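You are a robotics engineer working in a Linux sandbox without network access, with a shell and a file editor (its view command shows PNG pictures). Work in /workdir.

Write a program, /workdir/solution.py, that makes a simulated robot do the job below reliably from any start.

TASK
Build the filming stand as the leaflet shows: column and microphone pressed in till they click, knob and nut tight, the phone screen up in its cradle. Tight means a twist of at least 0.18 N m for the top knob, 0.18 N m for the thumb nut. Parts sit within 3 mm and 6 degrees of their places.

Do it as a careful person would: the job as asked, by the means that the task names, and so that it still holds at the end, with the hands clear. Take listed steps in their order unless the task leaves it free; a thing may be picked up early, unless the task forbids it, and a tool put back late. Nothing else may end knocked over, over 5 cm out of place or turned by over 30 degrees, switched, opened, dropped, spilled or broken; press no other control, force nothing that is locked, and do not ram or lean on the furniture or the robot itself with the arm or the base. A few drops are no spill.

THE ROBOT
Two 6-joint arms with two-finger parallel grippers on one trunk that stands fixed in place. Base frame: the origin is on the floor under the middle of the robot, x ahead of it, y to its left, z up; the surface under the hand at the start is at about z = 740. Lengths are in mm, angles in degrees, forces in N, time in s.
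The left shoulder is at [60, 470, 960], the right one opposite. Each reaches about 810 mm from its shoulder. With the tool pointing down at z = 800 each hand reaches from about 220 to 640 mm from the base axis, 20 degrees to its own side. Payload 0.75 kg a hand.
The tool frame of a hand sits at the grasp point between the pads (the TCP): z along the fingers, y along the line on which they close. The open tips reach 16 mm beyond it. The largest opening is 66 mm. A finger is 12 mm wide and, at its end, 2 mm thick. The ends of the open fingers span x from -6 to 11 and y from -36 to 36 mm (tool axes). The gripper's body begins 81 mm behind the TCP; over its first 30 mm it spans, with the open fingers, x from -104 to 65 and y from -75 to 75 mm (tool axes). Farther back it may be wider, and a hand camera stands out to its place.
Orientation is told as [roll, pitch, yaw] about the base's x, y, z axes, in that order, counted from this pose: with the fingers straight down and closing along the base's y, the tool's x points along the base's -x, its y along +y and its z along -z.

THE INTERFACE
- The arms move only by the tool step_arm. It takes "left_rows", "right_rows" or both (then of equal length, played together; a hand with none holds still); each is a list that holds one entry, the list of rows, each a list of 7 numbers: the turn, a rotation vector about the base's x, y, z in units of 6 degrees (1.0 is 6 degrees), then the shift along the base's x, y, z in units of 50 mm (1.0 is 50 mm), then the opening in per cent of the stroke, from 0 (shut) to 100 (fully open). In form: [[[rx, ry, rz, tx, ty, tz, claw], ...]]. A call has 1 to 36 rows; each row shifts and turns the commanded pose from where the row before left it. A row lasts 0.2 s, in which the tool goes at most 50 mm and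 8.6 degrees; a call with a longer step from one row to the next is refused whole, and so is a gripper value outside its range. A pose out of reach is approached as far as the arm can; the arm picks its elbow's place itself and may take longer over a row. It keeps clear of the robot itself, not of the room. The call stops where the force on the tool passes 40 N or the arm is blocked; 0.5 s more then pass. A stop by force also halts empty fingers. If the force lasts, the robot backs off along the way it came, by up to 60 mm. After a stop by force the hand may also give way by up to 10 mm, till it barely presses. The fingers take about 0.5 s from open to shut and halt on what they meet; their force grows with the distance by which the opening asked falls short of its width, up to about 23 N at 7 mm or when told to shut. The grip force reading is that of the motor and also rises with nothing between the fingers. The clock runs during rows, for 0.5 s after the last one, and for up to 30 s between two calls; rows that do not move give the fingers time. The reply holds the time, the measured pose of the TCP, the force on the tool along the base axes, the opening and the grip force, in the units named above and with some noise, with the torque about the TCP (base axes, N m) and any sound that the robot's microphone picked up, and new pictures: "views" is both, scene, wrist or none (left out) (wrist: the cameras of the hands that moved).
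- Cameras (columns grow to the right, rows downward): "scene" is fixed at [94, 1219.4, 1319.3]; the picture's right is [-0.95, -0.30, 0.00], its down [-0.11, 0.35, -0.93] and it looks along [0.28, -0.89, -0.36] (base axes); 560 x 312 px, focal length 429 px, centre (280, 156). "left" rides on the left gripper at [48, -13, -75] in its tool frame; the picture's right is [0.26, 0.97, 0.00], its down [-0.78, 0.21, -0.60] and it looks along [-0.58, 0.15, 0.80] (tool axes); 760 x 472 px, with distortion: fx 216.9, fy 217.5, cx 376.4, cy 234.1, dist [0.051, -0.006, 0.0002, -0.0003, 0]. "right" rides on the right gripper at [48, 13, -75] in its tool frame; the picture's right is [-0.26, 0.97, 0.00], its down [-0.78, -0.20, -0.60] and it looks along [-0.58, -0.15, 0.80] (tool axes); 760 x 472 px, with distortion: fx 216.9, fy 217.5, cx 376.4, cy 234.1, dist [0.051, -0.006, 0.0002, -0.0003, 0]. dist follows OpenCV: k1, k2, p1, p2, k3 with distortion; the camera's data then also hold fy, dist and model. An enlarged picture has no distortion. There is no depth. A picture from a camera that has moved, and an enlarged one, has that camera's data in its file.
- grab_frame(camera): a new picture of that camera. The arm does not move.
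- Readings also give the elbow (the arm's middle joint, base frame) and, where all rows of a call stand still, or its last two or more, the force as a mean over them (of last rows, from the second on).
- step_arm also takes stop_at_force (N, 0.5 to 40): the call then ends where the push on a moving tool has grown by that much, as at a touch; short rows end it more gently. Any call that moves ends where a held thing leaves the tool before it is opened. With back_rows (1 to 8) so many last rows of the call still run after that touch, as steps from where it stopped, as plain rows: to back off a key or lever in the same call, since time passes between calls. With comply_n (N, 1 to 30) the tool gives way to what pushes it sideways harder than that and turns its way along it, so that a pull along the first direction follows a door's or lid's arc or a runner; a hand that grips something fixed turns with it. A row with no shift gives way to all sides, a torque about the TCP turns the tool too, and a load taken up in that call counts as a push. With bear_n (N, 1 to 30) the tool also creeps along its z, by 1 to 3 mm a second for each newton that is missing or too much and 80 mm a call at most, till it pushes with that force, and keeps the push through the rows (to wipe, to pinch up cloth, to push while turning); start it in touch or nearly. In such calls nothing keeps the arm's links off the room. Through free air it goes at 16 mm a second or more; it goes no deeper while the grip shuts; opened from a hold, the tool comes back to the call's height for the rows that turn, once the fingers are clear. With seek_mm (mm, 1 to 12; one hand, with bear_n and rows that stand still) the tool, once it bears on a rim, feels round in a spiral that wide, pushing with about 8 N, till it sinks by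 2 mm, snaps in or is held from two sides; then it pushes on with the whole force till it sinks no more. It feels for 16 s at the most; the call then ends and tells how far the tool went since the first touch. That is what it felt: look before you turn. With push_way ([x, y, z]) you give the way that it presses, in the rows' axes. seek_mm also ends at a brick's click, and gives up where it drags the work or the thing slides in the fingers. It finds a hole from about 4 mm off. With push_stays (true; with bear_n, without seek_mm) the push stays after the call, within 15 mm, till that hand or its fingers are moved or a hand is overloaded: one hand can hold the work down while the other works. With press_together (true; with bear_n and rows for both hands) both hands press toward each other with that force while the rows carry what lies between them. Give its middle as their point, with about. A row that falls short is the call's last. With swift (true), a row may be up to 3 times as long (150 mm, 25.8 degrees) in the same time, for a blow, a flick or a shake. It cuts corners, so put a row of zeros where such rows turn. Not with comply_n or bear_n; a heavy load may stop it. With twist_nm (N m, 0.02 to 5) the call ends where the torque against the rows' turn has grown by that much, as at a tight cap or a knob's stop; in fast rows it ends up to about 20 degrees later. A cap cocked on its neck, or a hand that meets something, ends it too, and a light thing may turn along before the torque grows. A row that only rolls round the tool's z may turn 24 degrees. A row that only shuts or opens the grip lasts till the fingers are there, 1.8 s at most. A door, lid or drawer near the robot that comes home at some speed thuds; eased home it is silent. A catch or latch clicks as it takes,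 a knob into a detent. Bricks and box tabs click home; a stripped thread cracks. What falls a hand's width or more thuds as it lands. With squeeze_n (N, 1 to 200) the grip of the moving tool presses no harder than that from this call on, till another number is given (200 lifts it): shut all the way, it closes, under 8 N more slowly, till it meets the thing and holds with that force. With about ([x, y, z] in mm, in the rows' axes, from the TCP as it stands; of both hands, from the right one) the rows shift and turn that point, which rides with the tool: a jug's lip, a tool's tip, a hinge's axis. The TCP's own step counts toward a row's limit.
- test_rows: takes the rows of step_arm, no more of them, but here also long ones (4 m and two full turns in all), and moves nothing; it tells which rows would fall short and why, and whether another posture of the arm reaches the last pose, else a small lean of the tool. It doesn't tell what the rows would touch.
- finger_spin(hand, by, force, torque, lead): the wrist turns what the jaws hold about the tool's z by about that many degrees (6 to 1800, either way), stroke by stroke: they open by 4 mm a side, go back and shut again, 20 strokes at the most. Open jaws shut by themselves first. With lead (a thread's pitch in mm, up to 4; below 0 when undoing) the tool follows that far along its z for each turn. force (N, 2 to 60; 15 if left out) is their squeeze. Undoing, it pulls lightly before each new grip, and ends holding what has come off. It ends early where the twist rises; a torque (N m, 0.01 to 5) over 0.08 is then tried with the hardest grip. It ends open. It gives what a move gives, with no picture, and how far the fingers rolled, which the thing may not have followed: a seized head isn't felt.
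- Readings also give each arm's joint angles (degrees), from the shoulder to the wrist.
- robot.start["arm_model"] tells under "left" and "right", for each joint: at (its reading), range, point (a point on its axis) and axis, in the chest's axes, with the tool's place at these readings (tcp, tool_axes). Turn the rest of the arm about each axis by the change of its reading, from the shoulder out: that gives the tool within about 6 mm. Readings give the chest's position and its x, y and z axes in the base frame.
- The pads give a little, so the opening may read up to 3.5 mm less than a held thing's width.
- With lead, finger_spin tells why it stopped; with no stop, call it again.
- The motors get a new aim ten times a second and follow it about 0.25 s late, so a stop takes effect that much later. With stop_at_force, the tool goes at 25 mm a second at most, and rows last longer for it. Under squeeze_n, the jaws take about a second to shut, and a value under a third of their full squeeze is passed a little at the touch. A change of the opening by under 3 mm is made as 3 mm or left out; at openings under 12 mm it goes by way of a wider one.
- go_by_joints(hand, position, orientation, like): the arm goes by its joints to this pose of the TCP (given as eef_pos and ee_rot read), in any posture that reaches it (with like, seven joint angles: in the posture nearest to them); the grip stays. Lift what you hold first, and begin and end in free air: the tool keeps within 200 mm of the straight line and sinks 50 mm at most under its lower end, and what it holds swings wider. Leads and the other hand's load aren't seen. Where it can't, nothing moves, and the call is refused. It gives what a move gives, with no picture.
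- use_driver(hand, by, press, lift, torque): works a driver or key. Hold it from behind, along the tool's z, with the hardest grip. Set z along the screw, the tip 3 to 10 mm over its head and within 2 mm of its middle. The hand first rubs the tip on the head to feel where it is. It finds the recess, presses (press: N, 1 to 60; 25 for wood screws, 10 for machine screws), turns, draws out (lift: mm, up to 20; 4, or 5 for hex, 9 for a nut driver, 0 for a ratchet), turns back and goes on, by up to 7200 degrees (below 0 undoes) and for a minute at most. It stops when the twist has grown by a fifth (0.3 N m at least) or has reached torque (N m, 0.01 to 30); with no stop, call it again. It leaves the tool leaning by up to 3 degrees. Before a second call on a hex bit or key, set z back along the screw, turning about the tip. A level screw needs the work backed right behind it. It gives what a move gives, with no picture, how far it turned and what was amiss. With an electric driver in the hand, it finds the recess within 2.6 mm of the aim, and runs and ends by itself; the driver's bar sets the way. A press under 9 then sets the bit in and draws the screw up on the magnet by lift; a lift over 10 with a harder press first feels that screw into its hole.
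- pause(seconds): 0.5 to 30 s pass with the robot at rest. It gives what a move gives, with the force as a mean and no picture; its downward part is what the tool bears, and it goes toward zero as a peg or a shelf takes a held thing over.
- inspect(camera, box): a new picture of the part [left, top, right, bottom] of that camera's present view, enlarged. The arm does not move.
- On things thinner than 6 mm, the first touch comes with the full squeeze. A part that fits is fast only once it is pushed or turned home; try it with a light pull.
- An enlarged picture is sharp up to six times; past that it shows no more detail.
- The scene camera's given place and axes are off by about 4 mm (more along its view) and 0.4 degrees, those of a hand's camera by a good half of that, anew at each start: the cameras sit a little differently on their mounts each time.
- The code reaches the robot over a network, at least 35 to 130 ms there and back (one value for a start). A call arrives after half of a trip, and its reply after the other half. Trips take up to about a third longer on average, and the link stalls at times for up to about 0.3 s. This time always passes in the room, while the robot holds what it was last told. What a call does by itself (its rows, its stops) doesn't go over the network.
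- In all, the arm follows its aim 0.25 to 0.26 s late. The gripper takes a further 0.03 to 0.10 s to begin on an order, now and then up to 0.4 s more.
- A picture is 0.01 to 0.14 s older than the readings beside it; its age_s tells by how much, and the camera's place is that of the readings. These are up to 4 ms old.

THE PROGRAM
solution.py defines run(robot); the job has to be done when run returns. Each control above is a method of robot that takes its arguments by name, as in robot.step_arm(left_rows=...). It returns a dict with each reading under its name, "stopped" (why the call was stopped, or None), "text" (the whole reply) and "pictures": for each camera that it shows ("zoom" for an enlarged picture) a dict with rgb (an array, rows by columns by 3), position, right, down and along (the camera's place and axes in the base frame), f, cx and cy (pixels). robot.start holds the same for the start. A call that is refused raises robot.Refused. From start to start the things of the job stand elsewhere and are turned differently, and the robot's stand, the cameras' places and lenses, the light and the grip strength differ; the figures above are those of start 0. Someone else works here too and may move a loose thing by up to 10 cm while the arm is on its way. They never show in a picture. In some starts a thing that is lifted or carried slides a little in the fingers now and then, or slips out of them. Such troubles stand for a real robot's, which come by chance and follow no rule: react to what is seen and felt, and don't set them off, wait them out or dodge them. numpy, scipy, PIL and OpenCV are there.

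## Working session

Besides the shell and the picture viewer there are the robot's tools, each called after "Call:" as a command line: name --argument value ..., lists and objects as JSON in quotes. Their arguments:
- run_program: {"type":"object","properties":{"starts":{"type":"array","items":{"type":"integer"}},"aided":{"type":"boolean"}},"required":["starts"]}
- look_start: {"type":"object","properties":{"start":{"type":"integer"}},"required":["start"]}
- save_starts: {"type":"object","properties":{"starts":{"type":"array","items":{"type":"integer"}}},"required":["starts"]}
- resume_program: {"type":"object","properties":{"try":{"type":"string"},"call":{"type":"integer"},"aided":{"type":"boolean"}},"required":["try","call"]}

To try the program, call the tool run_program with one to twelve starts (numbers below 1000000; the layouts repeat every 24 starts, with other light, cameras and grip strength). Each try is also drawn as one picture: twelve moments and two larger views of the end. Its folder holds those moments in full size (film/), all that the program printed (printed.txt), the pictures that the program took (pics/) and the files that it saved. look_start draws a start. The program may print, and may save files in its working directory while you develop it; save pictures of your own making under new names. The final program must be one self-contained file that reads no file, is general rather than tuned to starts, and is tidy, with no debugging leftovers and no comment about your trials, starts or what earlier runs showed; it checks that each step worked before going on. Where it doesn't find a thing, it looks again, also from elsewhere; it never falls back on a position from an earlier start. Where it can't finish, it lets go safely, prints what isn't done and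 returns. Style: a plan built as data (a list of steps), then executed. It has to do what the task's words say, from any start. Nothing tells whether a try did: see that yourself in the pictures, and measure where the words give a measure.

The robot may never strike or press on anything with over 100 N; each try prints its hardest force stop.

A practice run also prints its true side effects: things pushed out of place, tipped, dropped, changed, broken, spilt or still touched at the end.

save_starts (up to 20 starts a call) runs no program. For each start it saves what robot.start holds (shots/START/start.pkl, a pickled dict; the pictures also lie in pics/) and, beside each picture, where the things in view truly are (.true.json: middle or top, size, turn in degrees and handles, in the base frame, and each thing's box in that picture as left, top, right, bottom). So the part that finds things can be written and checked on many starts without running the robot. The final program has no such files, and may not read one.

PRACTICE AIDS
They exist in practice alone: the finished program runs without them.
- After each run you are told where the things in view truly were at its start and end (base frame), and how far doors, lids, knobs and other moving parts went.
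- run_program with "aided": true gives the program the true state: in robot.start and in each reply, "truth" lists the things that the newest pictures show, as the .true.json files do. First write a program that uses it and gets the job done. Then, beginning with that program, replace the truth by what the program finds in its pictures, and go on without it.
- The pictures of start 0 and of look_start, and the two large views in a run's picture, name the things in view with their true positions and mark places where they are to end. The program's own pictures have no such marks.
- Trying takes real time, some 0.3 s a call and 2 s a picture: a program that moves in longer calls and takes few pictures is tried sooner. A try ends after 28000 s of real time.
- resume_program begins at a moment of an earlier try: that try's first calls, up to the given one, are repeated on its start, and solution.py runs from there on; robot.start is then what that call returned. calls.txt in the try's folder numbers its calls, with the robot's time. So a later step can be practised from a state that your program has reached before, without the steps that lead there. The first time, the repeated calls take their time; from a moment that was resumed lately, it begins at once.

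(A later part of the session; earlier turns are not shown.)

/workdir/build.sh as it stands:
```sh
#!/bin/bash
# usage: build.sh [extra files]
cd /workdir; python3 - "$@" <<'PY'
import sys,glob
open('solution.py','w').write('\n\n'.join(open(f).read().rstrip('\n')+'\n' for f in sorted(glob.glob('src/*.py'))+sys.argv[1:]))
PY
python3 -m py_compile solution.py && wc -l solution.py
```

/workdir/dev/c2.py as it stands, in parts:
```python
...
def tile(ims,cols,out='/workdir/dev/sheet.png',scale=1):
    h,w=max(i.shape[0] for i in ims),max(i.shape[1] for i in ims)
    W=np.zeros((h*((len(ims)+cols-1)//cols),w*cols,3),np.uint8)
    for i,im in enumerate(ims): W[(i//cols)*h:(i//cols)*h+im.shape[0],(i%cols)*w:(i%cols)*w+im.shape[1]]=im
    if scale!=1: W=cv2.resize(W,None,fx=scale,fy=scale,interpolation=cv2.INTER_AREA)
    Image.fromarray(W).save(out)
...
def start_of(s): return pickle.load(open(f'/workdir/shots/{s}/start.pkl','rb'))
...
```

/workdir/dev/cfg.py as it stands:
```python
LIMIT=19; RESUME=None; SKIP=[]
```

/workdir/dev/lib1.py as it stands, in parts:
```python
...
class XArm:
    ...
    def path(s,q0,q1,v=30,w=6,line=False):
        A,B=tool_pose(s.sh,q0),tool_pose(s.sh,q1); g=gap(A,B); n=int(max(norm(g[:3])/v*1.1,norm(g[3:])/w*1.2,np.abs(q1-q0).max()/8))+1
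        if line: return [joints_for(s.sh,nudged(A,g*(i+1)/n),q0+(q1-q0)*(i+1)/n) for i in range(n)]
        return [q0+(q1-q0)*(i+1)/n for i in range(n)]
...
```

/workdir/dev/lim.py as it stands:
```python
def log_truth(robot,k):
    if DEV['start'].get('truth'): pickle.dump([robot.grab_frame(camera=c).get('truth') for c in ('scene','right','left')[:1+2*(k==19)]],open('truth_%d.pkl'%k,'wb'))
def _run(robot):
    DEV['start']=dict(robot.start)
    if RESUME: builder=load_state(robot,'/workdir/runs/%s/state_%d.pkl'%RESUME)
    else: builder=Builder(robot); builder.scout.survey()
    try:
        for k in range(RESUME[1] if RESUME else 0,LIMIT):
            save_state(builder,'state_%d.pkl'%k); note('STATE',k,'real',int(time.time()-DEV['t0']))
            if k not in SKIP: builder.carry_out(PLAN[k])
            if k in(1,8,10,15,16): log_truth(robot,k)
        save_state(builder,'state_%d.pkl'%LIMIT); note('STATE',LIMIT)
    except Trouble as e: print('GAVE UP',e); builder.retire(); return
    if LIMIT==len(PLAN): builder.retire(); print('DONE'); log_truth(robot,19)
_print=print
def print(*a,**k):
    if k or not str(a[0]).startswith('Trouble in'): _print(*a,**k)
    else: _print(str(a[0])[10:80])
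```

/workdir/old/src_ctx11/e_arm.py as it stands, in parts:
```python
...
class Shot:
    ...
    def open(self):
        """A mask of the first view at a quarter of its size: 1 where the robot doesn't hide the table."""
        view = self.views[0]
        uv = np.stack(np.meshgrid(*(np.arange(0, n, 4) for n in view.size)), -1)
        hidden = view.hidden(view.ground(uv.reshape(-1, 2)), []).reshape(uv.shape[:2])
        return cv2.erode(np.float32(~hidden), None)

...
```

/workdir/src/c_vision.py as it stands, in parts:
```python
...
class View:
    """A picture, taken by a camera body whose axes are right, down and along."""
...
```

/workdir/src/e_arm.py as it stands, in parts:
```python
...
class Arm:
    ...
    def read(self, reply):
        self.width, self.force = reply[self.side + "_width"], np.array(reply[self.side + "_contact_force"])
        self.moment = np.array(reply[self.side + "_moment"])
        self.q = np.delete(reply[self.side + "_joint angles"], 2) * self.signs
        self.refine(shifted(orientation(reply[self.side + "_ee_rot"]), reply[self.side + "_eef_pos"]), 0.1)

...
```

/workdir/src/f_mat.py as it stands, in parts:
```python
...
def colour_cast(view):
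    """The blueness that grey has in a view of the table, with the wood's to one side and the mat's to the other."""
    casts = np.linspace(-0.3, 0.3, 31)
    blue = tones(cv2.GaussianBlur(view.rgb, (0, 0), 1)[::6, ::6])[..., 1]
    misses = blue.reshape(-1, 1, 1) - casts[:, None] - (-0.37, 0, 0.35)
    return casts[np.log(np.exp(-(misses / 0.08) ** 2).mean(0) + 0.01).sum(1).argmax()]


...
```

```bash
cd /workdir && export OMP_NUM_THREADS=1; time (python3 dev/x57.py 039_start401 039_start400 039_start402 039_start404 > /tmp/a0 2>&1 & python3 dev/x57.py 039_start399 039_start403 039_start405 > /tmp/a1 2>&1; wait); cat /tmp/a0 /tmp/a1
```

```text
039_start401 0 1  right True 5 casts [-0.16 -0.16 -0.14 -0.16 -0.14] missing 4 
039_start401 -0.18 1  right True 5 casts [-0.3 -0.3 -0.3 -0.3 -0.3] missing 4 []
039_start401 0.18 1  right True 5 casts [0.   0.   0.02 0.02 0.02] missing 4 []
039_start400 0 1  right True 5 casts [0.06 0.06 0.08 0.08 0.08] left True 5 casts [0.3  0.14 0.16 0.22 0.16] missing 0 
039_start400 -0.18 1  right True 5 casts [-0.1  -0.08 -0.08 -0.08 -0.08] left True 5 casts [ 0.14 -0.04 -0.02  0.06  0.  ] missing 0 []
039_start400 0.18 1  right True 5 casts [0.22 0.24 0.24 0.24 0.24] left True 5 casts [0.12 0.3  0.3  0.06 0.3 ] missing 0 []
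039_start402 0 1  right True 5 casts [-0.04 -0.06 -0.04 -0.04 -0.04] left True 5 casts [-0.02 -0.02 -0.02 -0.02 -0.02] missing 1 
039_start402 -0.18 1  right True 5 casts [-0.2  -0.22 -0.2  -0.2  -0.2 ] left True 5 casts [-0.18 -0.18 -0.18 -0.18 -0.18] missing 1 []
039_start402 0.18 1  right True 5 casts [0.12 0.1  0.12 0.12 0.12] left True 5 casts [0.14 0.14 0.14 0.14 0.16] missing 1 []
039_start404 0 1  right True 5 casts [0.   0.   0.02 0.02 0.02] left True 5 casts [-0.02 -0.04 -0.04 -0.04 -0.04] missing 0 
039_start404 -0.18 1  right True 5 casts [-0.16 -0.16 -0.14 -0.14 -0.14] left True 5 casts [-0.18 -0.22 -0.22 -0.2  -0.2 ] missing 0 []
039_start404 0.18 1  right True 5 casts [0.16 0.16 0.18 0.18 0.18] left True 5 casts [0.14 0.12 0.12 0.12 0.12] missing 0 []
039_start399 0 1  right True 5 casts [0.   0.   0.02 0.   0.02] left True 5 casts [ 0.   -0.02 -0.02  0.   -0.02] missing 0 
039_start399 -0.18 1  right True 5 casts [-0.16 -0.16 -0.14 -0.16 -0.14] left True 5 casts [-0.16 -0.18 -0.18 -0.16 -0.16] missing 0 []
039_start399 0.18 1  right True 5 casts [0.16 0.16 0.18 0.18 0.18] left True 5 casts [0.16 0.14 0.14 0.16 0.14] missing 0 []
039_start403 0 1  right True 5 casts [-0.08 -0.1  -0.1  -0.08 -0.08] left True 5 casts [-0.1  -0.12 -0.1  -0.1  -0.1 ] missing 0 
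039_start403 -0.18 1  right True 5 casts [-0.24 -0.26 -0.26 -0.24 -0.24] left True 5 casts [-0.26 -0.28 -0.26 -0.26 -0.26] missing 0 []
039_start403 0.18 1  right True 5 casts [0.08 0.08 0.06 0.08 0.08] left True 5 casts [0.08 0.06 0.06 0.06 0.06] missing 0 []
039_start405 0 1  right True 5 casts [0.02 0.04 0.02 0.04 0.04] left True 5 casts [0.04 0.04 0.04 0.06 0.04] missing 0 
039_start405 -0.18 1  right True 5 casts [-0.14 -0.12 -0.12 -0.12 -0.12] left True 5 casts [-0.12 -0.14 -0.12 -0.1  -0.12] missing 0 []
039_start405 0.18 1  right True 5 casts [0.18 0.18 0.18 0.2  0.2 ] left True 5 casts [0.22 0.2  0.2  0.22 0.2 ] missing 0 []
real	5m51.274s
user	9m56.949s
sys	0m3.602s
```

```bash
cd /workdir && cat dv.sh final.sh; ls dev/*.py | wc -l; cat > dev/x58.py <<'E'
exec(open('/workdir/dev/c2.py').read())
out=[]
for s in sorted(int(os.path.basename(d)) for d in glob.glob('/workdir/shots/*')):
    if s<500000 or s>600000: continue
    st=start_of(s)
    for c in ('left','right'):
        rgb=st['pictures'][c]['rgb']; g=cv2.cvtColor(rgb,cv2.COLOR_RGB2GRAY).astype(np.float32)
        hp=g-cv2.GaussianBlur(g,(0,0),1.2); mid=(g>30)&(g<235); grain=np.median(np.abs(hp[mid]))
        a=cv2.GaussianBlur(g,(0,0),.6); b=cv2.GaussianBlur(g,(0,0),2.5); ga=np.hypot(*np.gradient(a)); gb=np.hypot(*np.gradient(b)); k=gb>np.percentile(gb,99); sharp=np.percentile(ga[k],90)/np.percentile(gb[k],90)
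        v=View(st['pictures'][c],None); out.append((s,c,grain,sharp,rgb.mean(),(rgb.min(2)>250).mean(),colour_cast(v)))
a=np.array([x[2:] for x in out])
for j,n in enumerate('grain sharp mean clipped cast'.split()):
    o=np.argsort(a[:,j]); print(n,'median',np.median(a[:,j]).round(2),'low',[(out[i][0],out[i][1][0],float(a[i,j].round(2))) for i in o[:4]],'high',[(out[i][0],out[i][1][0],float(a[i,j].round(2))) for i in o[-4:]])
E
python3 dev/x58.py
```

```text
#!/bin/bash
# usage: dv.sh LIMIT [RUN K] [skip list]
cd /workdir; if [ -n "$2" ] && [ "$2" != - ]; then R="('$2',$3)"; else R=None; fi
echo "LIMIT=$1; RESUME=$R; SKIP=[$4]" > dev/cfg.py; ./build.sh dev/hook.py dev/cfg.py dev/lim.py $5
#!/bin/bash
# builds the clean solution.py: the sources without their logging lines
cd /workdir; ./build.sh >/dev/null; sed -i -E '/^ *note\(/d' solution.py; python3 -m py_compile solution.py && wc -l solution.py; grep -n "note(\|desc(\|open(" solution.py
108
grain median 1.03 low [(500056, 'r', 0.52), (500033, 'r', 0.57), (500037, 'r', 0.59), (500012, 'r', 0.6)] high [(500005, 'l', 1.67), (500047, 'l', 1.68), (500003, 'l', 1.71), (500013, 'l', 1.78)]
sharp median 2.6 low [(500009, 'r', 1.99), (500039, 'l', 1.99), (500014, 'l', 2.03), (500008, 'r', 2.03)] high [(500037, 'r', 3.06), (500021, 'r', 3.07), (500043, 'r', 3.1), (500051, 'r', 3.2)]
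mean median 126.62 low [(500047, 'l', 90.31), (500012, 'l', 96.12), (500032, 'l', 99.53), (500008, 'l', 100.28)] high [(500054, 'r', 149.55), (500036, 'r', 164.02), (500029, 'r', 170.02), (500007, 'l', 184.4)]
clipped median 0.0 low [(500001, 'l', 0.0), (500002, 'r', 0.0), (500007, 'r', 0.0), (500014, 'l', 0.0)] high [(500050, 'l', 0.13), (500036, 'r', 0.16), (500029, 'r', 0.19), (500007, 'l', 0.39)]
cast median -0.02 low [(500008, 'r', -0.14), (500017, 'r', -0.12), (500025, 'r', -0.12), (500035, 'r', -0.12)] high [(500050, 'l', 0.1), (500027, 'l', 0.12), (500034, 'r', 0.12), (500008, 'l', 0.14)]
```

```bash
cd /workdir && cat dev/lim.py | head -60; ./dv.sh 19; python3 -m py_compile solution.py && tail -5 solution.py; awk 'length>120' src/*.py | head
```

```text
def log_truth(robot,k):
    if DEV['start'].get('truth'): pickle.dump([robot.grab_frame(camera=c).get('truth') for c in ('scene','right','left')[:1+2*(k==19)]],open('truth_%d.pkl'%k,'wb'))
def _run(robot):
    DEV['start']=dict(robot.start)
    if RESUME: builder=load_state(robot,'/workdir/runs/%s/state_%d.pkl'%RESUME)
    else: builder=Builder(robot); builder.scout.survey()
    try:
        for k in range(RESUME[1] if RESUME else 0,LIMIT):
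            save_state(builder,'state_%d.pkl'%k); note('STATE',k,'real',int(time.time()-DEV['t0']))
            if k not in SKIP: builder.carry_out(PLAN[k])
            if k in(1,8,10,15,16): log_truth(robot,k)
        save_state(builder,'state_%d.pkl'%LIMIT); note('STATE',LIMIT)
    except Trouble as e: print('GAVE UP',e); builder.retire(); return
    if LIMIT==len(PLAN): builder.retire(); print('DONE'); log_truth(robot,19)
_print=print
def print(*a,**k):
    if k or not str(a[0]).startswith('Trouble in'): _print(*a,**k)
    else: _print(str(a[0])[10:80])
2865 solution.py
    if LIMIT==len(PLAN): builder.retire(); print('DONE'); log_truth(robot,19)
_print=print
def print(*a,**k):
    if k or not str(a[0]).startswith('Trouble in'): _print(*a,**k)
    else: _print(str(a[0])[10:80])
```

Call:
run_program --starts '[401,500007,500029,500036,500008,500047,500009,500039,500013,500015,500050,500001]'

```text
start 401: the program ran to its end; ended at 2262 s after 1200 calls; force stops 0; side effects: none; picture: runs/045_start401/film.png
truly, at the start (base frame, mm): short spacer middle [662.0, 191.0, 755.0], turned 152.0 degrees; long spacer middle [433.0, 404.0, 783.0], turned 23.0 degrees; lamp yoke middle [587.0, 401.0, 754.0], turned 91.0 degrees; spot lamp middle [394.0, -240.0, 769.0], turned 177.0 degrees; spot lamp middle [565.0, -258.0, 769.0], turned 114.0 degrees; camera boom middle [462.0, 270.0, 774.0], turned 1.0 degrees; thick washer middle [593.0, -327.0, 750.0], turned 75.0 degrees; counterweight middle [538.0, -176.0, 752.0], turned -167.0 degrees; counterweight middle [475.0, -175.0, 752.0], turned -90.0 degrees; phone cradle middle [318.0, 441.0, 753.0], turned -85.0 degrees; phone middle [375.0, -145.0, 762.0], turned -90.0 degrees;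 square column middle [565.0, -110.0, 859.0], turned -90.0 degrees; top knob middle [450.0, -326.0, 758.0], turned -124.0 degrees; thumb nut middle [517.0, -328.0, 754.0], turned 84.0 degrees; microphone middle [612.0, -182.0, 753.0], turned 4.0 degrees; stand base middle [450.0, 55.0, 767.0], turned -90.0 degrees
truly, at the end (base frame, mm): long spacer middle [504.0, 54.0, 903.0], turned -89.0 degrees; lamp yoke middle [475.0, 53.0, 857.0], turned -89.0 degrees; spot lamp middle [449.0, 148.0, 864.0], turned 16.0 degrees; camera boom middle [484.0, 54.0, 968.0], turned -90.0 degrees; thick washer middle [504.0, 53.0, 960.0], turned 31.0 degrees; counterweight middle [559.0, 54.0, 974.0], turned 138.0 degrees; counterweight middle [559.0, 54.0, 962.0], turned -132.0 degrees; phone cradle middle [414.0, 54.0, 964.0], turned -90.0 degrees; phone middle [414.0, 54.0, 969.0], turned -90.0 degrees; top knob middle [504.0, 54.0, 977.0], turned 79.0 degrees; thumb nut middle [559.0, 54.0, 988.0], turned -2.0 degrees; microphone middle [505.0, -8.0, 799.0], turned -151.0 degrees
 'tighten knob': the left arm can't reach that far
DONE

start 500007: the program ran to its end; ended at 114 s after 66 calls; force stops 0; side effects: none; picture: runs/045_start500007/film.png
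truly, at the start (base frame, mm): short spacer middle [442.0, 254.0, 773.0], turned 125.0 degrees; long spacer middle [371.0, 187.0, 783.0], turned -78.0 degrees; lamp yoke middle [589.0, 273.0, 754.0], turned -87.0 degrees; spot lamp middle [655.0, -283.0, 769.0], turned -4.0 degrees; spot lamp middle [592.0, -284.0, 769.0], turned 153.0 degrees; camera boom middle [503.0, 305.0, 774.0], turned 0.0 degrees; thick washer middle [367.0, -258.0, 750.0], turned -76.0 degrees; counterweight middle [633.0, -197.0, 752.0], turned -95.0 degrees; counterweight middle [526.0, -221.0, 752.0], turned -176.0 degrees; phone cradle middle [394.0, 360.0, 753.0], turned -120.0 degrees; phone middle [425.0, -145.0, 762.0], turned -90.0 degrees; square column middle [470.0, -326.0, 756.0], turned -112.0 degrees; top knob middle [390.0, -326.0, 758.0], turned 144.0 degrees; thumb nut middle [368.0, -123.0, 754.0], turned 75.0 degrees; microphone middle [465.0, -262.0, 756.0], turned 180.0 degrees; stand base middle [500.0, 55.0, 767.0], turned -90.0 degrees
truly, at the end (base frame, mm): short spacer middle [442.0, 254.0, 773.0], turned 125.0 degrees; long spacer middle [371.0, 187.0, 783.0], turned -78.0 degrees; lamp yoke middle [589.0, 273.0, 754.0], turned -87.0 degrees; spot lamp middle [655.0, -283.0, 769.0], turned -4.0 degrees; spot lamp middle [592.0, -284.0, 769.0], turned 153.0 degrees; camera boom middle [503.0, 305.0, 774.0], turned 0.0 degrees; thick washer middle [367.0, -258.0, 750.0], turned -76.0 degrees; counterweight middle [633.0, -197.0, 752.0], turned -95.0 degrees; counterweight middle [526.0, -221.0, 752.0], turned -176.0 degrees; phone cradle middle [394.0, 360.0, 753.0], turned -120.0 degrees; phone middle [425.0, -145.0, 762.0], turned -90.0 degrees; square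 column middle [470.0, -326.0, 756.0], turned -112.0 degrees; top knob middle [390.0, -326.0, 758.0], turned 144.0 degrees; thumb nut middle [368.0, -123.0, 754.0], turned 75.0 degrees; microphone middle [465.0, -262.0, 756.0], turned 180.0 degrees
    ~~~~~~~~~~~~~~~~~~~~^^
  File "solution.py", line 2788, in g
    r=f(*a,**k); note(name,*show(r,*a,**k)); return r
  File "solution.py", line 1933, in survey
    raise Trouble(f"the {arm.side} camera doesn't show the mat clearly")
<run_path>.Trouble: the left camera doesn't show the mat clearly

start 500029: the program ran to its end; ended at 3361 s after 1829 calls; force stops 0; side effects: none; picture: runs/045_start500029/film.png
truly, at the start (base frame, mm): short spacer middle [465.0, 205.0, 773.0], turned -90.0 degrees; long spacer middle [425.0, -55.0, 783.0], turned -7.0 degrees; lamp yoke middle [668.0, 258.0, 754.0], turned 90.0 degrees; spot lamp middle [701.0, -217.0, 769.0], turned 152.0 degrees; spot lamp middle [654.0, -368.0, 769.0], turned 119.0 degrees; camera boom middle [553.0, 255.0, 774.0], turned 0.0 degrees; thick washer middle [575.0, -295.0, 750.0], turned -90.0 degrees; counterweight middle [579.0, -163.0, 752.0], turned -127.0 degrees; counterweight middle [575.0, -225.0, 752.0], turned -90.0 degrees; phone cradle middle [443.0, 411.0, 753.0], turned 117.0 degrees; phone middle [475.0, -195.0, 762.0], turned -90.0 degrees; square column middle [440.0, -370.0, 756.0], turned -54.0 degrees; top knob middle [630.0, -280.0, 758.0], turned -82.0 degrees; thumb nut middle [439.0, -293.0, 754.0], turned 67.0 degrees; microphone middle [518.0, -293.0, 756.0], turned 11.0 degrees; stand base middle [550.0, 5.0, 767.0], turned -90.0 degrees
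truly, at the end (base frame, mm): short spacer middle [607.0, 2.0, 822.0], turned 180.0 degrees; long spacer middle [606.0, 2.0, 903.0], turned -91.0 degrees; lamp yoke middle [577.0, 2.0, 857.0], turned -91.0 degrees; spot lamp middle [554.0, 98.0, 864.0], turned 32.0 degrees; spot lamp middle [551.0, -93.0, 864.0], turned -125.0 degrees; camera boom middle [587.0, 2.0, 968.0], turned -92.0 degrees; thick washer middle [606.0, 2.0, 961.0], turned 29.0 degrees; counterweight middle [662.0, 0.0, 962.0], turned 168.0 degrees; counterweight middle [662.0, 0.0, 974.0], turned -47.0 degrees; phone cradle middle [517.0, 4.0, 964.0], turned -92.0 degrees; phone middle [516.0, 4.0, 969.0], turned -92.0 degrees; top knob middle [607.0, 2.0, 977.0], turned -130.0 degrees; thumb nut middle [662.0, 0.0, 988.0], turned 97.0 degrees; microphone middle [606.0, -60.0, 799.0], turned 169.0 degrees
 'fit long spacer': the long spacer doesn't go in
 'fit long spacer': the long spacer doesn't go in
 'fit long spacer': the long spacer doesn't go in
 'fit long spacer': the right arm can't reach that far
 'fit lamp': the lamp is not where it was
DONE

start 500036: the program ran to its end; ended at 1909 s after 1058 calls; force stops 0; side effects: none; picture: runs/045_start500036/film.png
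truly, at the start (base frame, mm): short spacer middle [330.0, -46.0, 773.0], turned 158.0 degrees; long spacer middle [332.0, 146.0, 783.0], turned -157.0 degrees; lamp yoke middle [621.0, 363.0, 754.0], turned 164.0 degrees; spot lamp middle [451.0, -178.0, 769.0], turned 52.0 degrees; spot lamp middle [532.0, -256.0, 769.0], turned -114.0 degrees; camera boom middle [453.0, 305.0, 774.0], turned 0.0 degrees; thick washer middle [606.0, -262.0, 750.0], turned -45.0 degrees; counterweight middle [449.0, -93.0, 752.0], turned 178.0 degrees; counterweight middle [602.0, -328.0, 752.0], turned -14.0 degrees; phone cradle middle [352.0, 321.0, 753.0], turned 63.0 degrees; phone middle [375.0, -145.0, 762.0], turned -90.0 degrees; square column middle [548.0, -187.0, 758.0], turned 21.0 degrees; top knob middle [411.0, -318.0, 758.0], turned 1.0 degrees; thumb nut middle [337.0, -240.0, 754.0], turned 33.0 degrees; microphone middle [417.0, -261.0, 756.0], turned -32.0 degrees; stand base middle [450.0, 55.0, 767.0], turned -90.0 degrees
truly, at the end (base frame, mm): short spacer middle [507.0, 54.0, 822.0], turned -90.0 degrees; long spacer middle [507.0, 53.0, 903.0], turned 179.0 degrees; lamp yoke middle [478.0, 53.0, 857.0], turned -90.0 degrees; spot lamp middle [454.0, 150.0, 864.0], turned -111.0 degrees; spot lamp middle [452.0, -42.0, 864.0], turned -112.0 degrees; camera boom middle [486.0, 54.0, 968.0], turned -91.0 degrees; thick washer middle [507.0, 53.0, 960.0], turned -49.0 degrees; counterweight middle [562.0, 52.0, 974.0], turned 98.0 degrees; counterweight middle [562.0, 52.0, 962.0], turned -35.0 degrees; phone cradle middle [416.0, 55.0, 964.0], turned -92.0 degrees; phone middle [416.0, 55.0, 969.0], turned -91.0 degrees; top knob middle [506.0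, 53.0, 977.0], turned 170.0 degrees; thumb nut middle [561.0, 52.0, 988.0], turned 86.0 degrees
DONE

start 500008: the program ran to its end; ended at 2346 s after 1301 calls; force stops 0; side effects: none; picture: runs/045_start500008/film.png
truly, at the start (base frame, mm): short spacer middle [365.0, 155.0, 773.0], turned -90.0 degrees; long spacer middle [321.0, 81.0, 783.0], turned -117.0 degrees; lamp yoke middle [576.0, 221.0, 754.0], turned 99.0 degrees; spot lamp middle [535.0, -313.0, 769.0], turned -111.0 degrees; spot lamp middle [565.0, -375.0, 769.0], turned -90.0 degrees; camera boom middle [453.0, 205.0, 774.0], turned 0.0 degrees; thick washer middle [429.0, -390.0, 750.0], turned -104.0 degrees; counterweight middle [475.0, -200.0, 752.0], turned -90.0 degrees; counterweight middle [611.0, -192.0, 752.0], turned 164.0 degrees; phone cradle middle [365.0, 270.0, 753.0], turned -90.0 degrees; phone middle [375.0, -245.0, 762.0], turned -90.0 degrees; square column middle [533.0, -257.0, 759.0], turned 162.0 degrees; top knob middle [497.0, -432.0, 758.0], turned -54.0 degrees; thumb nut middle [550.0, -421.0, 754.0], turned 175.0 degrees; microphone middle [342.0, -393.0, 756.0], turned -127.0 degrees; stand base middle [450.0, -45.0, 767.0], turned -90.0 degrees
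truly, at the end (base frame, mm): short spacer middle [505.0, -43.0, 822.0], turned -179.0 degrees; long spacer middle [505.0, -43.0, 903.0], turned -90.0 degrees; lamp yoke middle [476.0, -43.0, 857.0], turned -89.0 degrees; spot lamp middle [453.0, -139.0, 864.0], turned 86.0 degrees; spot lamp middle [451.0, 52.0, 864.0], turned 179.0 degrees; camera boom middle [485.0, -43.0, 968.0], turned -91.0 degrees; thick washer middle [505.0, -43.0, 960.0], turned 139.0 degrees; counterweight middle [560.0, -44.0, 962.0], turned -153.0 degrees; counterweight middle [560.0, -43.0, 974.0], turned 116.0 degrees; phone cradle middle [415.0, -42.0, 964.0], turned -90.0 degrees; phone middle [415.0, -41.0, 972.0], turned -90.0 degrees; square column middle [505.0, -43.0, 869.0], turned -89.0 degrees; top knob middle [505.0, -43.0, 977.0], turned -146.0 degrees; thumb nut middle [560.0, -43.0, 988.0], turned 85.0 degrees; microphone middle [505.0, -105.0, 799.0], turned -88.0 degrees
 'fit boom': the right arm was stopped (stopped in row 6 (right hand):
 'fit weight': the right arm was stopped (stopped in row 6 (right hand
DONE

start 500047: the program ran to its end; ended at 2247 s after 1249 calls; force stops 0; side effects: none; picture: runs/045_start500047/film.png
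truly, at the start (base frame, mm): short spacer middle [629.0, -83.0, 773.0], turned 8.0 degrees; long spacer middle [429.0, 189.0, 783.0], turned -86.0 degrees; lamp yoke middle [643.0, 171.0, 754.0], turned -84.0 degrees; spot lamp middle [637.0, -392.0, 769.0], turned -16.0 degrees; spot lamp middle [580.0, -476.0, 769.0], turned 151.0 degrees; camera boom middle [520.0, 229.0, 774.0], turned 11.0 degrees; thick washer middle [452.0, -388.0, 750.0], turned 23.0 degrees; counterweight middle [499.0, -256.0, 752.0], turned 133.0 degrees; counterweight middle [491.0, -322.0, 752.0], turned 167.0 degrees; phone cradle middle [385.0, 287.0, 753.0], turned -79.0 degrees; phone middle [425.0, -295.0, 762.0], turned -90.0 degrees; square column middle [615.0, -260.0, 859.0], turned -90.0 degrees; top knob middle [562.0, -369.0, 758.0], turned -4.0 degrees; thumb nut middle [370.0, -465.0, 754.0], turned 11.0 degrees; microphone middle [385.0, -413.0, 756.0], turned 145.0 degrees; stand base middle [500.0, -95.0, 767.0], turned -90.0 degrees
truly, at the end (base frame, mm): short spacer middle [557.0, -93.0, 822.0], turned 91.0 degrees; long spacer middle [557.0, -93.0, 903.0], turned 90.0 degrees; lamp yoke middle [528.0, -94.0, 857.0], turned -89.0 degrees; spot lamp middle [504.0, -190.0, 864.0], turned 9.0 degrees; spot lamp middle [502.0, 2.0, 864.0], turned 79.0 degrees; camera boom middle [537.0, -93.0, 968.0], turned -90.0 degrees; thick washer middle [557.0, -93.0, 960.0], turned -108.0 degrees; counterweight middle [611.0, -94.0, 962.0], turned 23.0 degrees; counterweight middle [612.0, -93.0, 974.0], turned 73.0 degrees; phone cradle middle [467.0, -93.0, 964.0], turned -90.0 degrees; phone middle [468.0, -93.0, 969.0], turned -90.0 degrees; square column middle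 [557.0, -94.0, 869.0], turned -88.0 degrees; top knob middle [557.0, -94.0, 977.0], turned -57.0 degrees; thumb nut middle [612.0, -94.0, 988.0], turned -6.0 degrees; microphone middle [557.0, -156.0, 799.0], turned -179.0 degrees
 'fit lamp': the right arm was stopped (stopped in row 7 (right hand):
DONE

start 500009: the program ran to its end; ended at 2106 s after 1118 calls; force stops 0; side effects: none; picture: runs/045_start500009/film.png
truly, at the start (base frame, mm): short spacer middle [662.0, 191.0, 755.0], turned 152.0 degrees; long spacer middle [433.0, 404.0, 783.0], turned 23.0 degrees; lamp yoke middle [587.0, 401.0, 754.0], turned 91.0 degrees; spot lamp middle [394.0, -240.0, 769.0], turned 177.0 degrees; spot lamp middle [565.0, -258.0, 769.0], turned 114.0 degrees; camera boom middle [462.0, 270.0, 774.0], turned 1.0 degrees; thick washer middle [593.0, -327.0, 750.0], turned 75.0 degrees; counterweight middle [538.0, -176.0, 752.0], turned -167.0 degrees; counterweight middle [475.0, -175.0, 752.0], turned -90.0 degrees; phone cradle middle [318.0, 441.0, 753.0], turned -85.0 degrees; phone middle [375.0, -145.0, 762.0], turned -90.0 degrees; square column middle [565.0, -110.0, 859.0], turned -90.0 degrees; top knob middle [450.0, -326.0, 758.0], turned -124.0 degrees; thumb nut middle [517.0, -328.0, 754.0], turned 84.0 degrees; microphone middle [612.0, -182.0, 753.0], turned 4.0 degrees; stand base middle [450.0, 55.0, 767.0], turned -90.0 degrees
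truly, at the end (base frame, mm): short spacer middle [508.0, 54.0, 822.0], turned 0.0 degrees; long spacer middle [508.0, 54.0, 903.0], turned -90.0 degrees; lamp yoke middle [479.0, 54.0, 857.0], turned -90.0 degrees; spot lamp middle [454.0, -42.0, 864.0], turned 175.0 degrees; spot lamp middle [454.0, 149.0, 864.0], turned -51.0 degrees; camera boom middle [488.0, 54.0, 968.0], turned -91.0 degrees; thick washer middle [509.0, 54.0, 961.0], turned 63.0 degrees; counterweight middle [564.0, 53.0, 974.0], turned 138.0 degrees; counterweight middle [563.0, 53.0, 962.0], turned -128.0 degrees; phone cradle middle [419.0, 55.0, 964.0], turned 90.0 degrees; phone middle [419.0, 56.0, 969.0], turned -90.0 degrees; square column middle [508.0, 54.0, 869.0], turned -89.0 degrees; top knob middle [508.0, 54.0, 977.0], turned 108.0 degrees; thumb nut middle [563.0, 53.0, 988.0], turned -6.0 degrees; microphone middle [508.0, -8.0, 799.0], turned -172.0 degrees
 'fit phone': the phone doesn't show clearly over its seat
DONE

start 500039: the program ran to its end; ended at 2269 s after 1210 calls; force stops 1, the hardest at 42 N; side effects: none; picture: runs/045_start500039/film.png
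truly, at the start (base frame, mm): short spacer middle [394.0, 135.0, 773.0], turned 128.0 degrees; long spacer middle [377.0, -112.0, 783.0], turned 34.0 degrees; lamp yoke middle [674.0, 293.0, 754.0], turned 46.0 degrees; spot lamp middle [625.0, -439.0, 769.0], turned -82.0 degrees; spot lamp middle [627.0, -301.0, 769.0], turned 56.0 degrees; camera boom middle [503.0, 205.0, 774.0], turned 0.0 degrees; thick washer middle [376.0, -248.0, 750.0], turned -161.0 degrees; counterweight middle [548.0, -200.0, 752.0], turned -96.0 degrees; counterweight middle [554.0, -281.0, 752.0], turned -52.0 degrees; phone cradle middle [396.0, 357.0, 753.0], turned -37.0 degrees; phone middle [425.0, -245.0, 762.0], turned -90.0 degrees; square column middle [490.0, -244.0, 759.0], turned 80.0 degrees; top knob middle [525.0, -407.0, 758.0], turned -90.0 degrees; thumb nut middle [425.0, -350.0, 754.0], turned -90.0 degrees; microphone middle [458.0, -416.0, 756.0], turned 27.0 degrees; stand base middle [500.0, -45.0, 767.0], turned -90.0 degrees
truly, at the end (base frame, mm): short spacer middle [559.0, -44.0, 822.0], turned 93.0 degrees; long spacer middle [560.0, -44.0, 903.0], turned 93.0 degrees; lamp yoke middle [531.0, -46.0, 857.0], turned -86.0 degrees; spot lamp middle [512.0, -143.0, 864.0], turned 118.0 degrees; spot lamp middle [499.0, 48.0, 864.0], turned -1.0 degrees; camera boom middle [540.0, -45.0, 968.0], turned -88.0 degrees; thick washer middle [560.0, -44.0, 961.0], turned -151.0 degrees; counterweight middle [615.0, -42.0, 974.0], turned -146.0 degrees; counterweight middle [614.0, -41.0, 962.0], turned -130.0 degrees; phone cradle middle [469.0, -48.0, 964.0], turned -88.0 degrees; phone middle [469.0, -48.0, 969.0], turned -88.0 degrees; square column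 middle [560.0, -44.0, 869.0], turned -176.0 degrees; top knob middle [560.0, -44.0, 977.0], turned 142.0 degrees; thumb nut middle [615.0, -42.0, 988.0], turned 170.0 degrees; microphone middle [562.0, -106.0, 799.0], turned -98.0 degrees
 'press column': the column didn't click
 'fit yoke': the right arm was stopped (stopped in row 6 (right hand):
DONE

start 500013: the program ran to its end; ended at 2152 s after 1152 calls; force stops 0; side effects: none; picture: runs/045_start500013/film.png
truly, at the start (base frame, mm): short spacer middle [295.0, 91.0, 773.0], turned -141.0 degrees; long spacer middle [523.0, -60.0, 783.0], turned 75.0 degrees; lamp yoke middle [508.0, 208.0, 754.0], turned -85.0 degrees; spot lamp middle [367.0, -482.0, 769.0], turned -75.0 degrees; spot lamp middle [394.0, -348.0, 769.0], turned 90.0 degrees; camera boom middle [403.0, 155.0, 774.0], turned 0.0 degrees; thick washer middle [273.0, -399.0, 750.0], turned -70.0 degrees; counterweight middle [496.0, -484.0, 752.0], turned -9.0 degrees; counterweight middle [408.0, -287.0, 752.0], turned 51.0 degrees; phone cradle middle [307.0, 229.0, 753.0], turned -108.0 degrees; phone middle [325.0, -295.0, 762.0], turned -90.0 degrees; square column middle [515.0, -363.0, 759.0], turned -132.0 degrees; top knob middle [425.0, -457.0, 758.0], turned -90.0 degrees; thumb nut middle [284.0, -489.0, 754.0], turned -19.0 degrees; microphone middle [413.0, -403.0, 756.0], turned 152.0 degrees; stand base middle [400.0, -95.0, 767.0], turned -90.0 degrees
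truly, at the end (base frame, mm): short spacer middle [454.0, -97.0, 822.0], turned -179.0 degrees; long spacer middle [454.0, -97.0, 903.0], turned 89.0 degrees; lamp yoke middle [425.0, -96.0, 857.0], turned -91.0 degrees; spot lamp middle [398.0, -192.0, 864.0], turned -73.0 degrees; spot lamp middle [401.0, 0.0, 864.0], turned 85.0 degrees; camera boom middle [434.0, -96.0, 968.0], turned -91.0 degrees; thick washer middle [453.0, -97.0, 961.0], turned 69.0 degrees; counterweight middle [508.0, -97.0, 962.0], turned -127.0 degrees; counterweight middle [509.0, -97.0, 974.0], turned 32.0 degrees; phone cradle middle [364.0, -95.0, 964.0], turned 89.0 degrees; phone middle [363.0, -95.0, 969.0], turned -91.0 degrees; square column middle [454.0, -97.0, 869.0], turned -89.0 degrees; top knob middle [454.0, -97.0, 977.0], turned 61.0 degrees; thumb nut middle [509.0, -98.0, 988.0], turned 77.0 degrees; microphone middle [454.0, -159.0, 799.0], turned -54.0 degrees
 'fit lamp': the lamp is not where it was
 'fit nut': the right arm was stopped (stopped in row 13 (right hand):
DONE

start 500015: the program ran to its end; ended at 2262 s after 1241 calls; force stops 0; side effects: none; picture: runs/045_start500015/film.png
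truly, at the start (base frame, mm): short spacer middle [394.0, 135.0, 773.0], turned 128.0 degrees; long spacer middle [377.0, -112.0, 783.0], turned 34.0 degrees; lamp yoke middle [674.0, 293.0, 754.0], turned 46.0 degrees; spot lamp middle [625.0, -439.0, 769.0], turned -82.0 degrees; spot lamp middle [627.0, -301.0, 769.0], turned 56.0 degrees; camera boom middle [503.0, 205.0, 774.0], turned 0.0 degrees; thick washer middle [376.0, -248.0, 750.0], turned -161.0 degrees; counterweight middle [548.0, -200.0, 752.0], turned -96.0 degrees; counterweight middle [554.0, -281.0, 752.0], turned -52.0 degrees; phone cradle middle [396.0, 357.0, 753.0], turned -37.0 degrees; phone middle [425.0, -245.0, 762.0], turned -90.0 degrees; square column middle [490.0, -244.0, 759.0], turned 80.0 degrees; top knob middle [525.0, -407.0, 758.0], turned -90.0 degrees; thumb nut middle [425.0, -350.0, 754.0], turned -90.0 degrees; microphone middle [458.0, -416.0, 756.0], turned 27.0 degrees; stand base middle [500.0, -45.0, 767.0], turned -90.0 degrees
truly, at the end (base frame, mm): short spacer middle [555.0, -44.0, 822.0], turned 90.0 degrees; long spacer middle [555.0, -44.0, 903.0], turned 90.0 degrees; lamp yoke middle [526.0, -43.0, 857.0], turned -91.0 degrees; spot lamp middle [501.0, -139.0, 864.0], turned 117.0 degrees; spot lamp middle [503.0, 53.0, 864.0], turned -6.0 degrees; camera boom middle [535.0, -43.0, 968.0], turned -91.0 degrees; thick washer middle [555.0, -44.0, 961.0], turned -150.0 degrees; counterweight middle [610.0, -44.0, 974.0], turned -138.0 degrees; counterweight middle [610.0, -45.0, 962.0], turned -100.0 degrees; phone cradle middle [465.0, -42.0, 964.0], turned -91.0 degrees; phone middle [465.0, -43.0, 969.0], turned -91.0 degrees; square column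 middle [555.0, -44.0, 869.0], turned -179.0 degrees; top knob middle [555.0, -44.0, 977.0], turned 145.0 degrees; thumb nut middle [610.0, -45.0, 988.0], turned 155.0 degrees; microphone middle [556.0, -106.0, 799.0], turned -96.0 degrees
 'fit phone': the fingers don't get round the phone
DONE

start 500050: the program ran to its end; ended at 1959 s after 1082 calls; force stops 0; side effects: none; picture: runs/045_start500050/film.png
truly, at the start (base frame, mm): short spacer middle [594.0, 90.0, 773.0], turned 100.0 degrees; long spacer middle [570.0, 42.0, 783.0], turned 7.0 degrees; lamp yoke middle [605.0, 297.0, 754.0], turned -3.0 degrees; spot lamp middle [469.0, -232.0, 769.0], turned -4.0 degrees; spot lamp middle [397.0, -299.0, 769.0], turned 60.0 degrees; camera boom middle [453.0, 255.0, 774.0], turned 0.0 degrees; thick washer middle [511.0, -305.0, 750.0], turned -167.0 degrees; counterweight middle [419.0, -369.0, 752.0], turned 68.0 degrees; counterweight middle [318.0, -308.0, 752.0], turned -24.0 degrees; phone cradle middle [360.0, 209.0, 753.0], turned 66.0 degrees; phone middle [375.0, -195.0, 762.0], turned -90.0 degrees; square column middle [523.0, -169.0, 759.0], turned -104.0 degrees; top knob middle [569.0, -305.0, 758.0], turned 41.0 degrees; thumb nut middle [613.0, -241.0, 754.0], turned -3.0 degrees; microphone middle [538.0, -378.0, 756.0], turned 110.0 degrees; stand base middle [450.0, 5.0, 767.0], turned -90.0 degrees
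truly, at the end (base frame, mm): long spacer middle [505.0, 4.0, 903.0], turned 0.0 degrees; lamp yoke middle [476.0, 4.0, 857.0], turned -90.0 degrees; spot lamp middle [451.0, -91.0, 864.0], turned 6.0 degrees; spot lamp middle [452.0, 100.0, 864.0], turned -75.0 degrees; camera boom middle [485.0, 5.0, 968.0], turned -91.0 degrees; thick washer middle [505.0, 5.0, 961.0], turned 161.0 degrees; counterweight middle [560.0, 3.0, 962.0], turned -7.0 degrees; counterweight middle [560.0, 3.0, 974.0], turned -104.0 degrees; phone cradle middle [416.0, 6.0, 964.0], turned 89.0 degrees; phone middle [416.0, 6.0, 969.0], turned -91.0 degrees; top knob middle [505.0, 4.0, 977.0], turned -88.0 degrees; thumb nut middle [560.0, 3.0, 988.0], turned -28.0 degrees; microphone middle [505.0, -58.0, 799.0], turned -112.0 degrees
 'fit short spacer': the short spacer is not where it was
DONE

start 500001: the program ran to its end; ended at 2061 s after 1155 calls; force stops 0; side effects: none; picture: runs/045_start500001/film.png
truly, at the start (base frame, mm): short spacer middle [394.0, 295.0, 773.0], turned 93.0 degrees; long spacer middle [543.0, -47.0, 783.0], turned -83.0 degrees; lamp yoke middle [556.0, 329.0, 754.0], turned 14.0 degrees; spot lamp middle [557.0, -316.0, 769.0], turned 84.0 degrees; spot lamp middle [545.0, -390.0, 769.0], turned -153.0 degrees; camera boom middle [555.0, 134.0, 774.0], turned 173.0 degrees; thick washer middle [497.0, -305.0, 750.0], turned 141.0 degrees; counterweight middle [425.0, -150.0, 752.0], turned -90.0 degrees; counterweight middle [413.0, -223.0, 752.0], turned 165.0 degrees; phone cradle middle [315.0, 320.0, 753.0], turned -90.0 degrees; phone middle [325.0, -195.0, 762.0], turned -90.0 degrees; square column middle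 [560.0, -179.0, 758.0], turned 5.0 degrees; top knob middle [463.0, -358.0, 758.0], turned 165.0 degrees; thumb nut middle [356.0, -327.0, 754.0], turned -10.0 degrees; microphone middle [426.0, -279.0, 756.0], turned -24.0 degrees; stand base middle [400.0, 5.0, 767.0], turned -90.0 degrees
truly, at the end (base frame, mm): long spacer middle [454.0, 3.0, 903.0], turned -90.0 degrees; lamp yoke middle [425.0, 3.0, 857.0], turned -89.0 degrees; spot lamp middle [399.0, 98.0, 864.0], turned 100.0 degrees; spot lamp middle [401.0, -93.0, 864.0], turned -150.0 degrees; camera boom middle [434.0, 4.0, 968.0], turned -91.0 degrees; thick washer middle [453.0, 3.0, 961.0], turned -157.0 degrees; counterweight middle [509.0, 2.0, 962.0], turned -162.0 degrees; counterweight middle [509.0, 2.0, 974.0], turned 33.0 degrees; phone cradle middle [363.0, 5.0, 964.0], turned 89.0 degrees; phone middle [363.0, 5.0, 969.0], turned -90.0 degrees; top knob middle [454.0, 3.0, 977.0], turned 76.0 degrees; thumb nut middle [509.0, 2.0, 988.0], turned 57.0 degrees; microphone middle [454.0, -59.0, 799.0], turned -75.0 degrees
 'fit lamp': the right arm was stopped (stopped in row 5 (right hand):
DONE
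```

```bash
cd /workdir; ls runs | tail -20 | tr '\n' ' '; ls runs/045_start500007/pics | head -80 | tr '\n' ' '; cat > dev/x59.py <<'E'
exec(open('/workdir/dev/c2.py').read())
num=lambda f:int(os.path.basename(f).split('_')[0])
run=sys.argv[1]
fs=sorted(glob.glob(f'/workdir/runs/{run}/pics/*_left.png'),key=num)[1:4]; zs=sorted(glob.glob(f'/workdir/runs/{run}/pics/*_zoom.png'),key=num)
ims=[]
for f in fs: ims+=[np.array(Image.open(x).convert('RGB')) for x in (f,[z for z in zs if num(z)>num(f)][0])]
tile(ims,2)
E
python3 dev/x59.py 045_start500007
```

```text
038_start374 039_start399 039_start400 039_start401 039_start402 039_start403 039_start404 039_start405 045_start401 045_start500001 045_start500007 045_start500008 045_start500009 045_start500013 045_start500015 045_start500029 045_start500036 045_start500039 045_start500047 045_start500050 000_left.json 000_left.png 000_right.json 000_right.png 000_scene.json 000_scene.png 003_right.json 003_right.png 004_zoom.json 004_zoom.png 007_right.json 007_right.png 008_zoom.json 008_zoom.png 010_right.json 010_right.png 011_zoom.json 011_zoom.png 014_right.json 014_right.png 015_zoom.json 015_zoom.png 017_right.json 017_right.png 018_zoom.json 018_zoom.png 024_left.json 024_left.png 025_zoom.json 025_zoom.png 027_left.json 027_left.png 028_zoom.json 028_zoom.png 031_left.json 031_left.png 032_zoom.json 032_zoom.png 035_left.json 035_left.png 036_zoom.json 036_zoom.png 039_left.json 039_left.png 040_zoom.json 040_zoom.png 044_left.json 044_left.png 045_zoom.json 045_zoom.png 047_left.json 047_left.png 048_zoom.json 048_zoom.png 051_left.json 051_left.png 052_zoom.json 052_zoom.png 055_left.json 055_left.png 056_zoom.json 056_zoom.png 059_left.json 059_left.png 060_zoom.json 060_zoom.png 064_left.json 064_left.png 065_zoom.json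 065_zoom.png 067_left.json 067_left.png 068_zoom.json 068_zoom.png 071_left.json 071_left.png 072_zoom.json 072_zoom.png 075_left.json 075_left.png 
```

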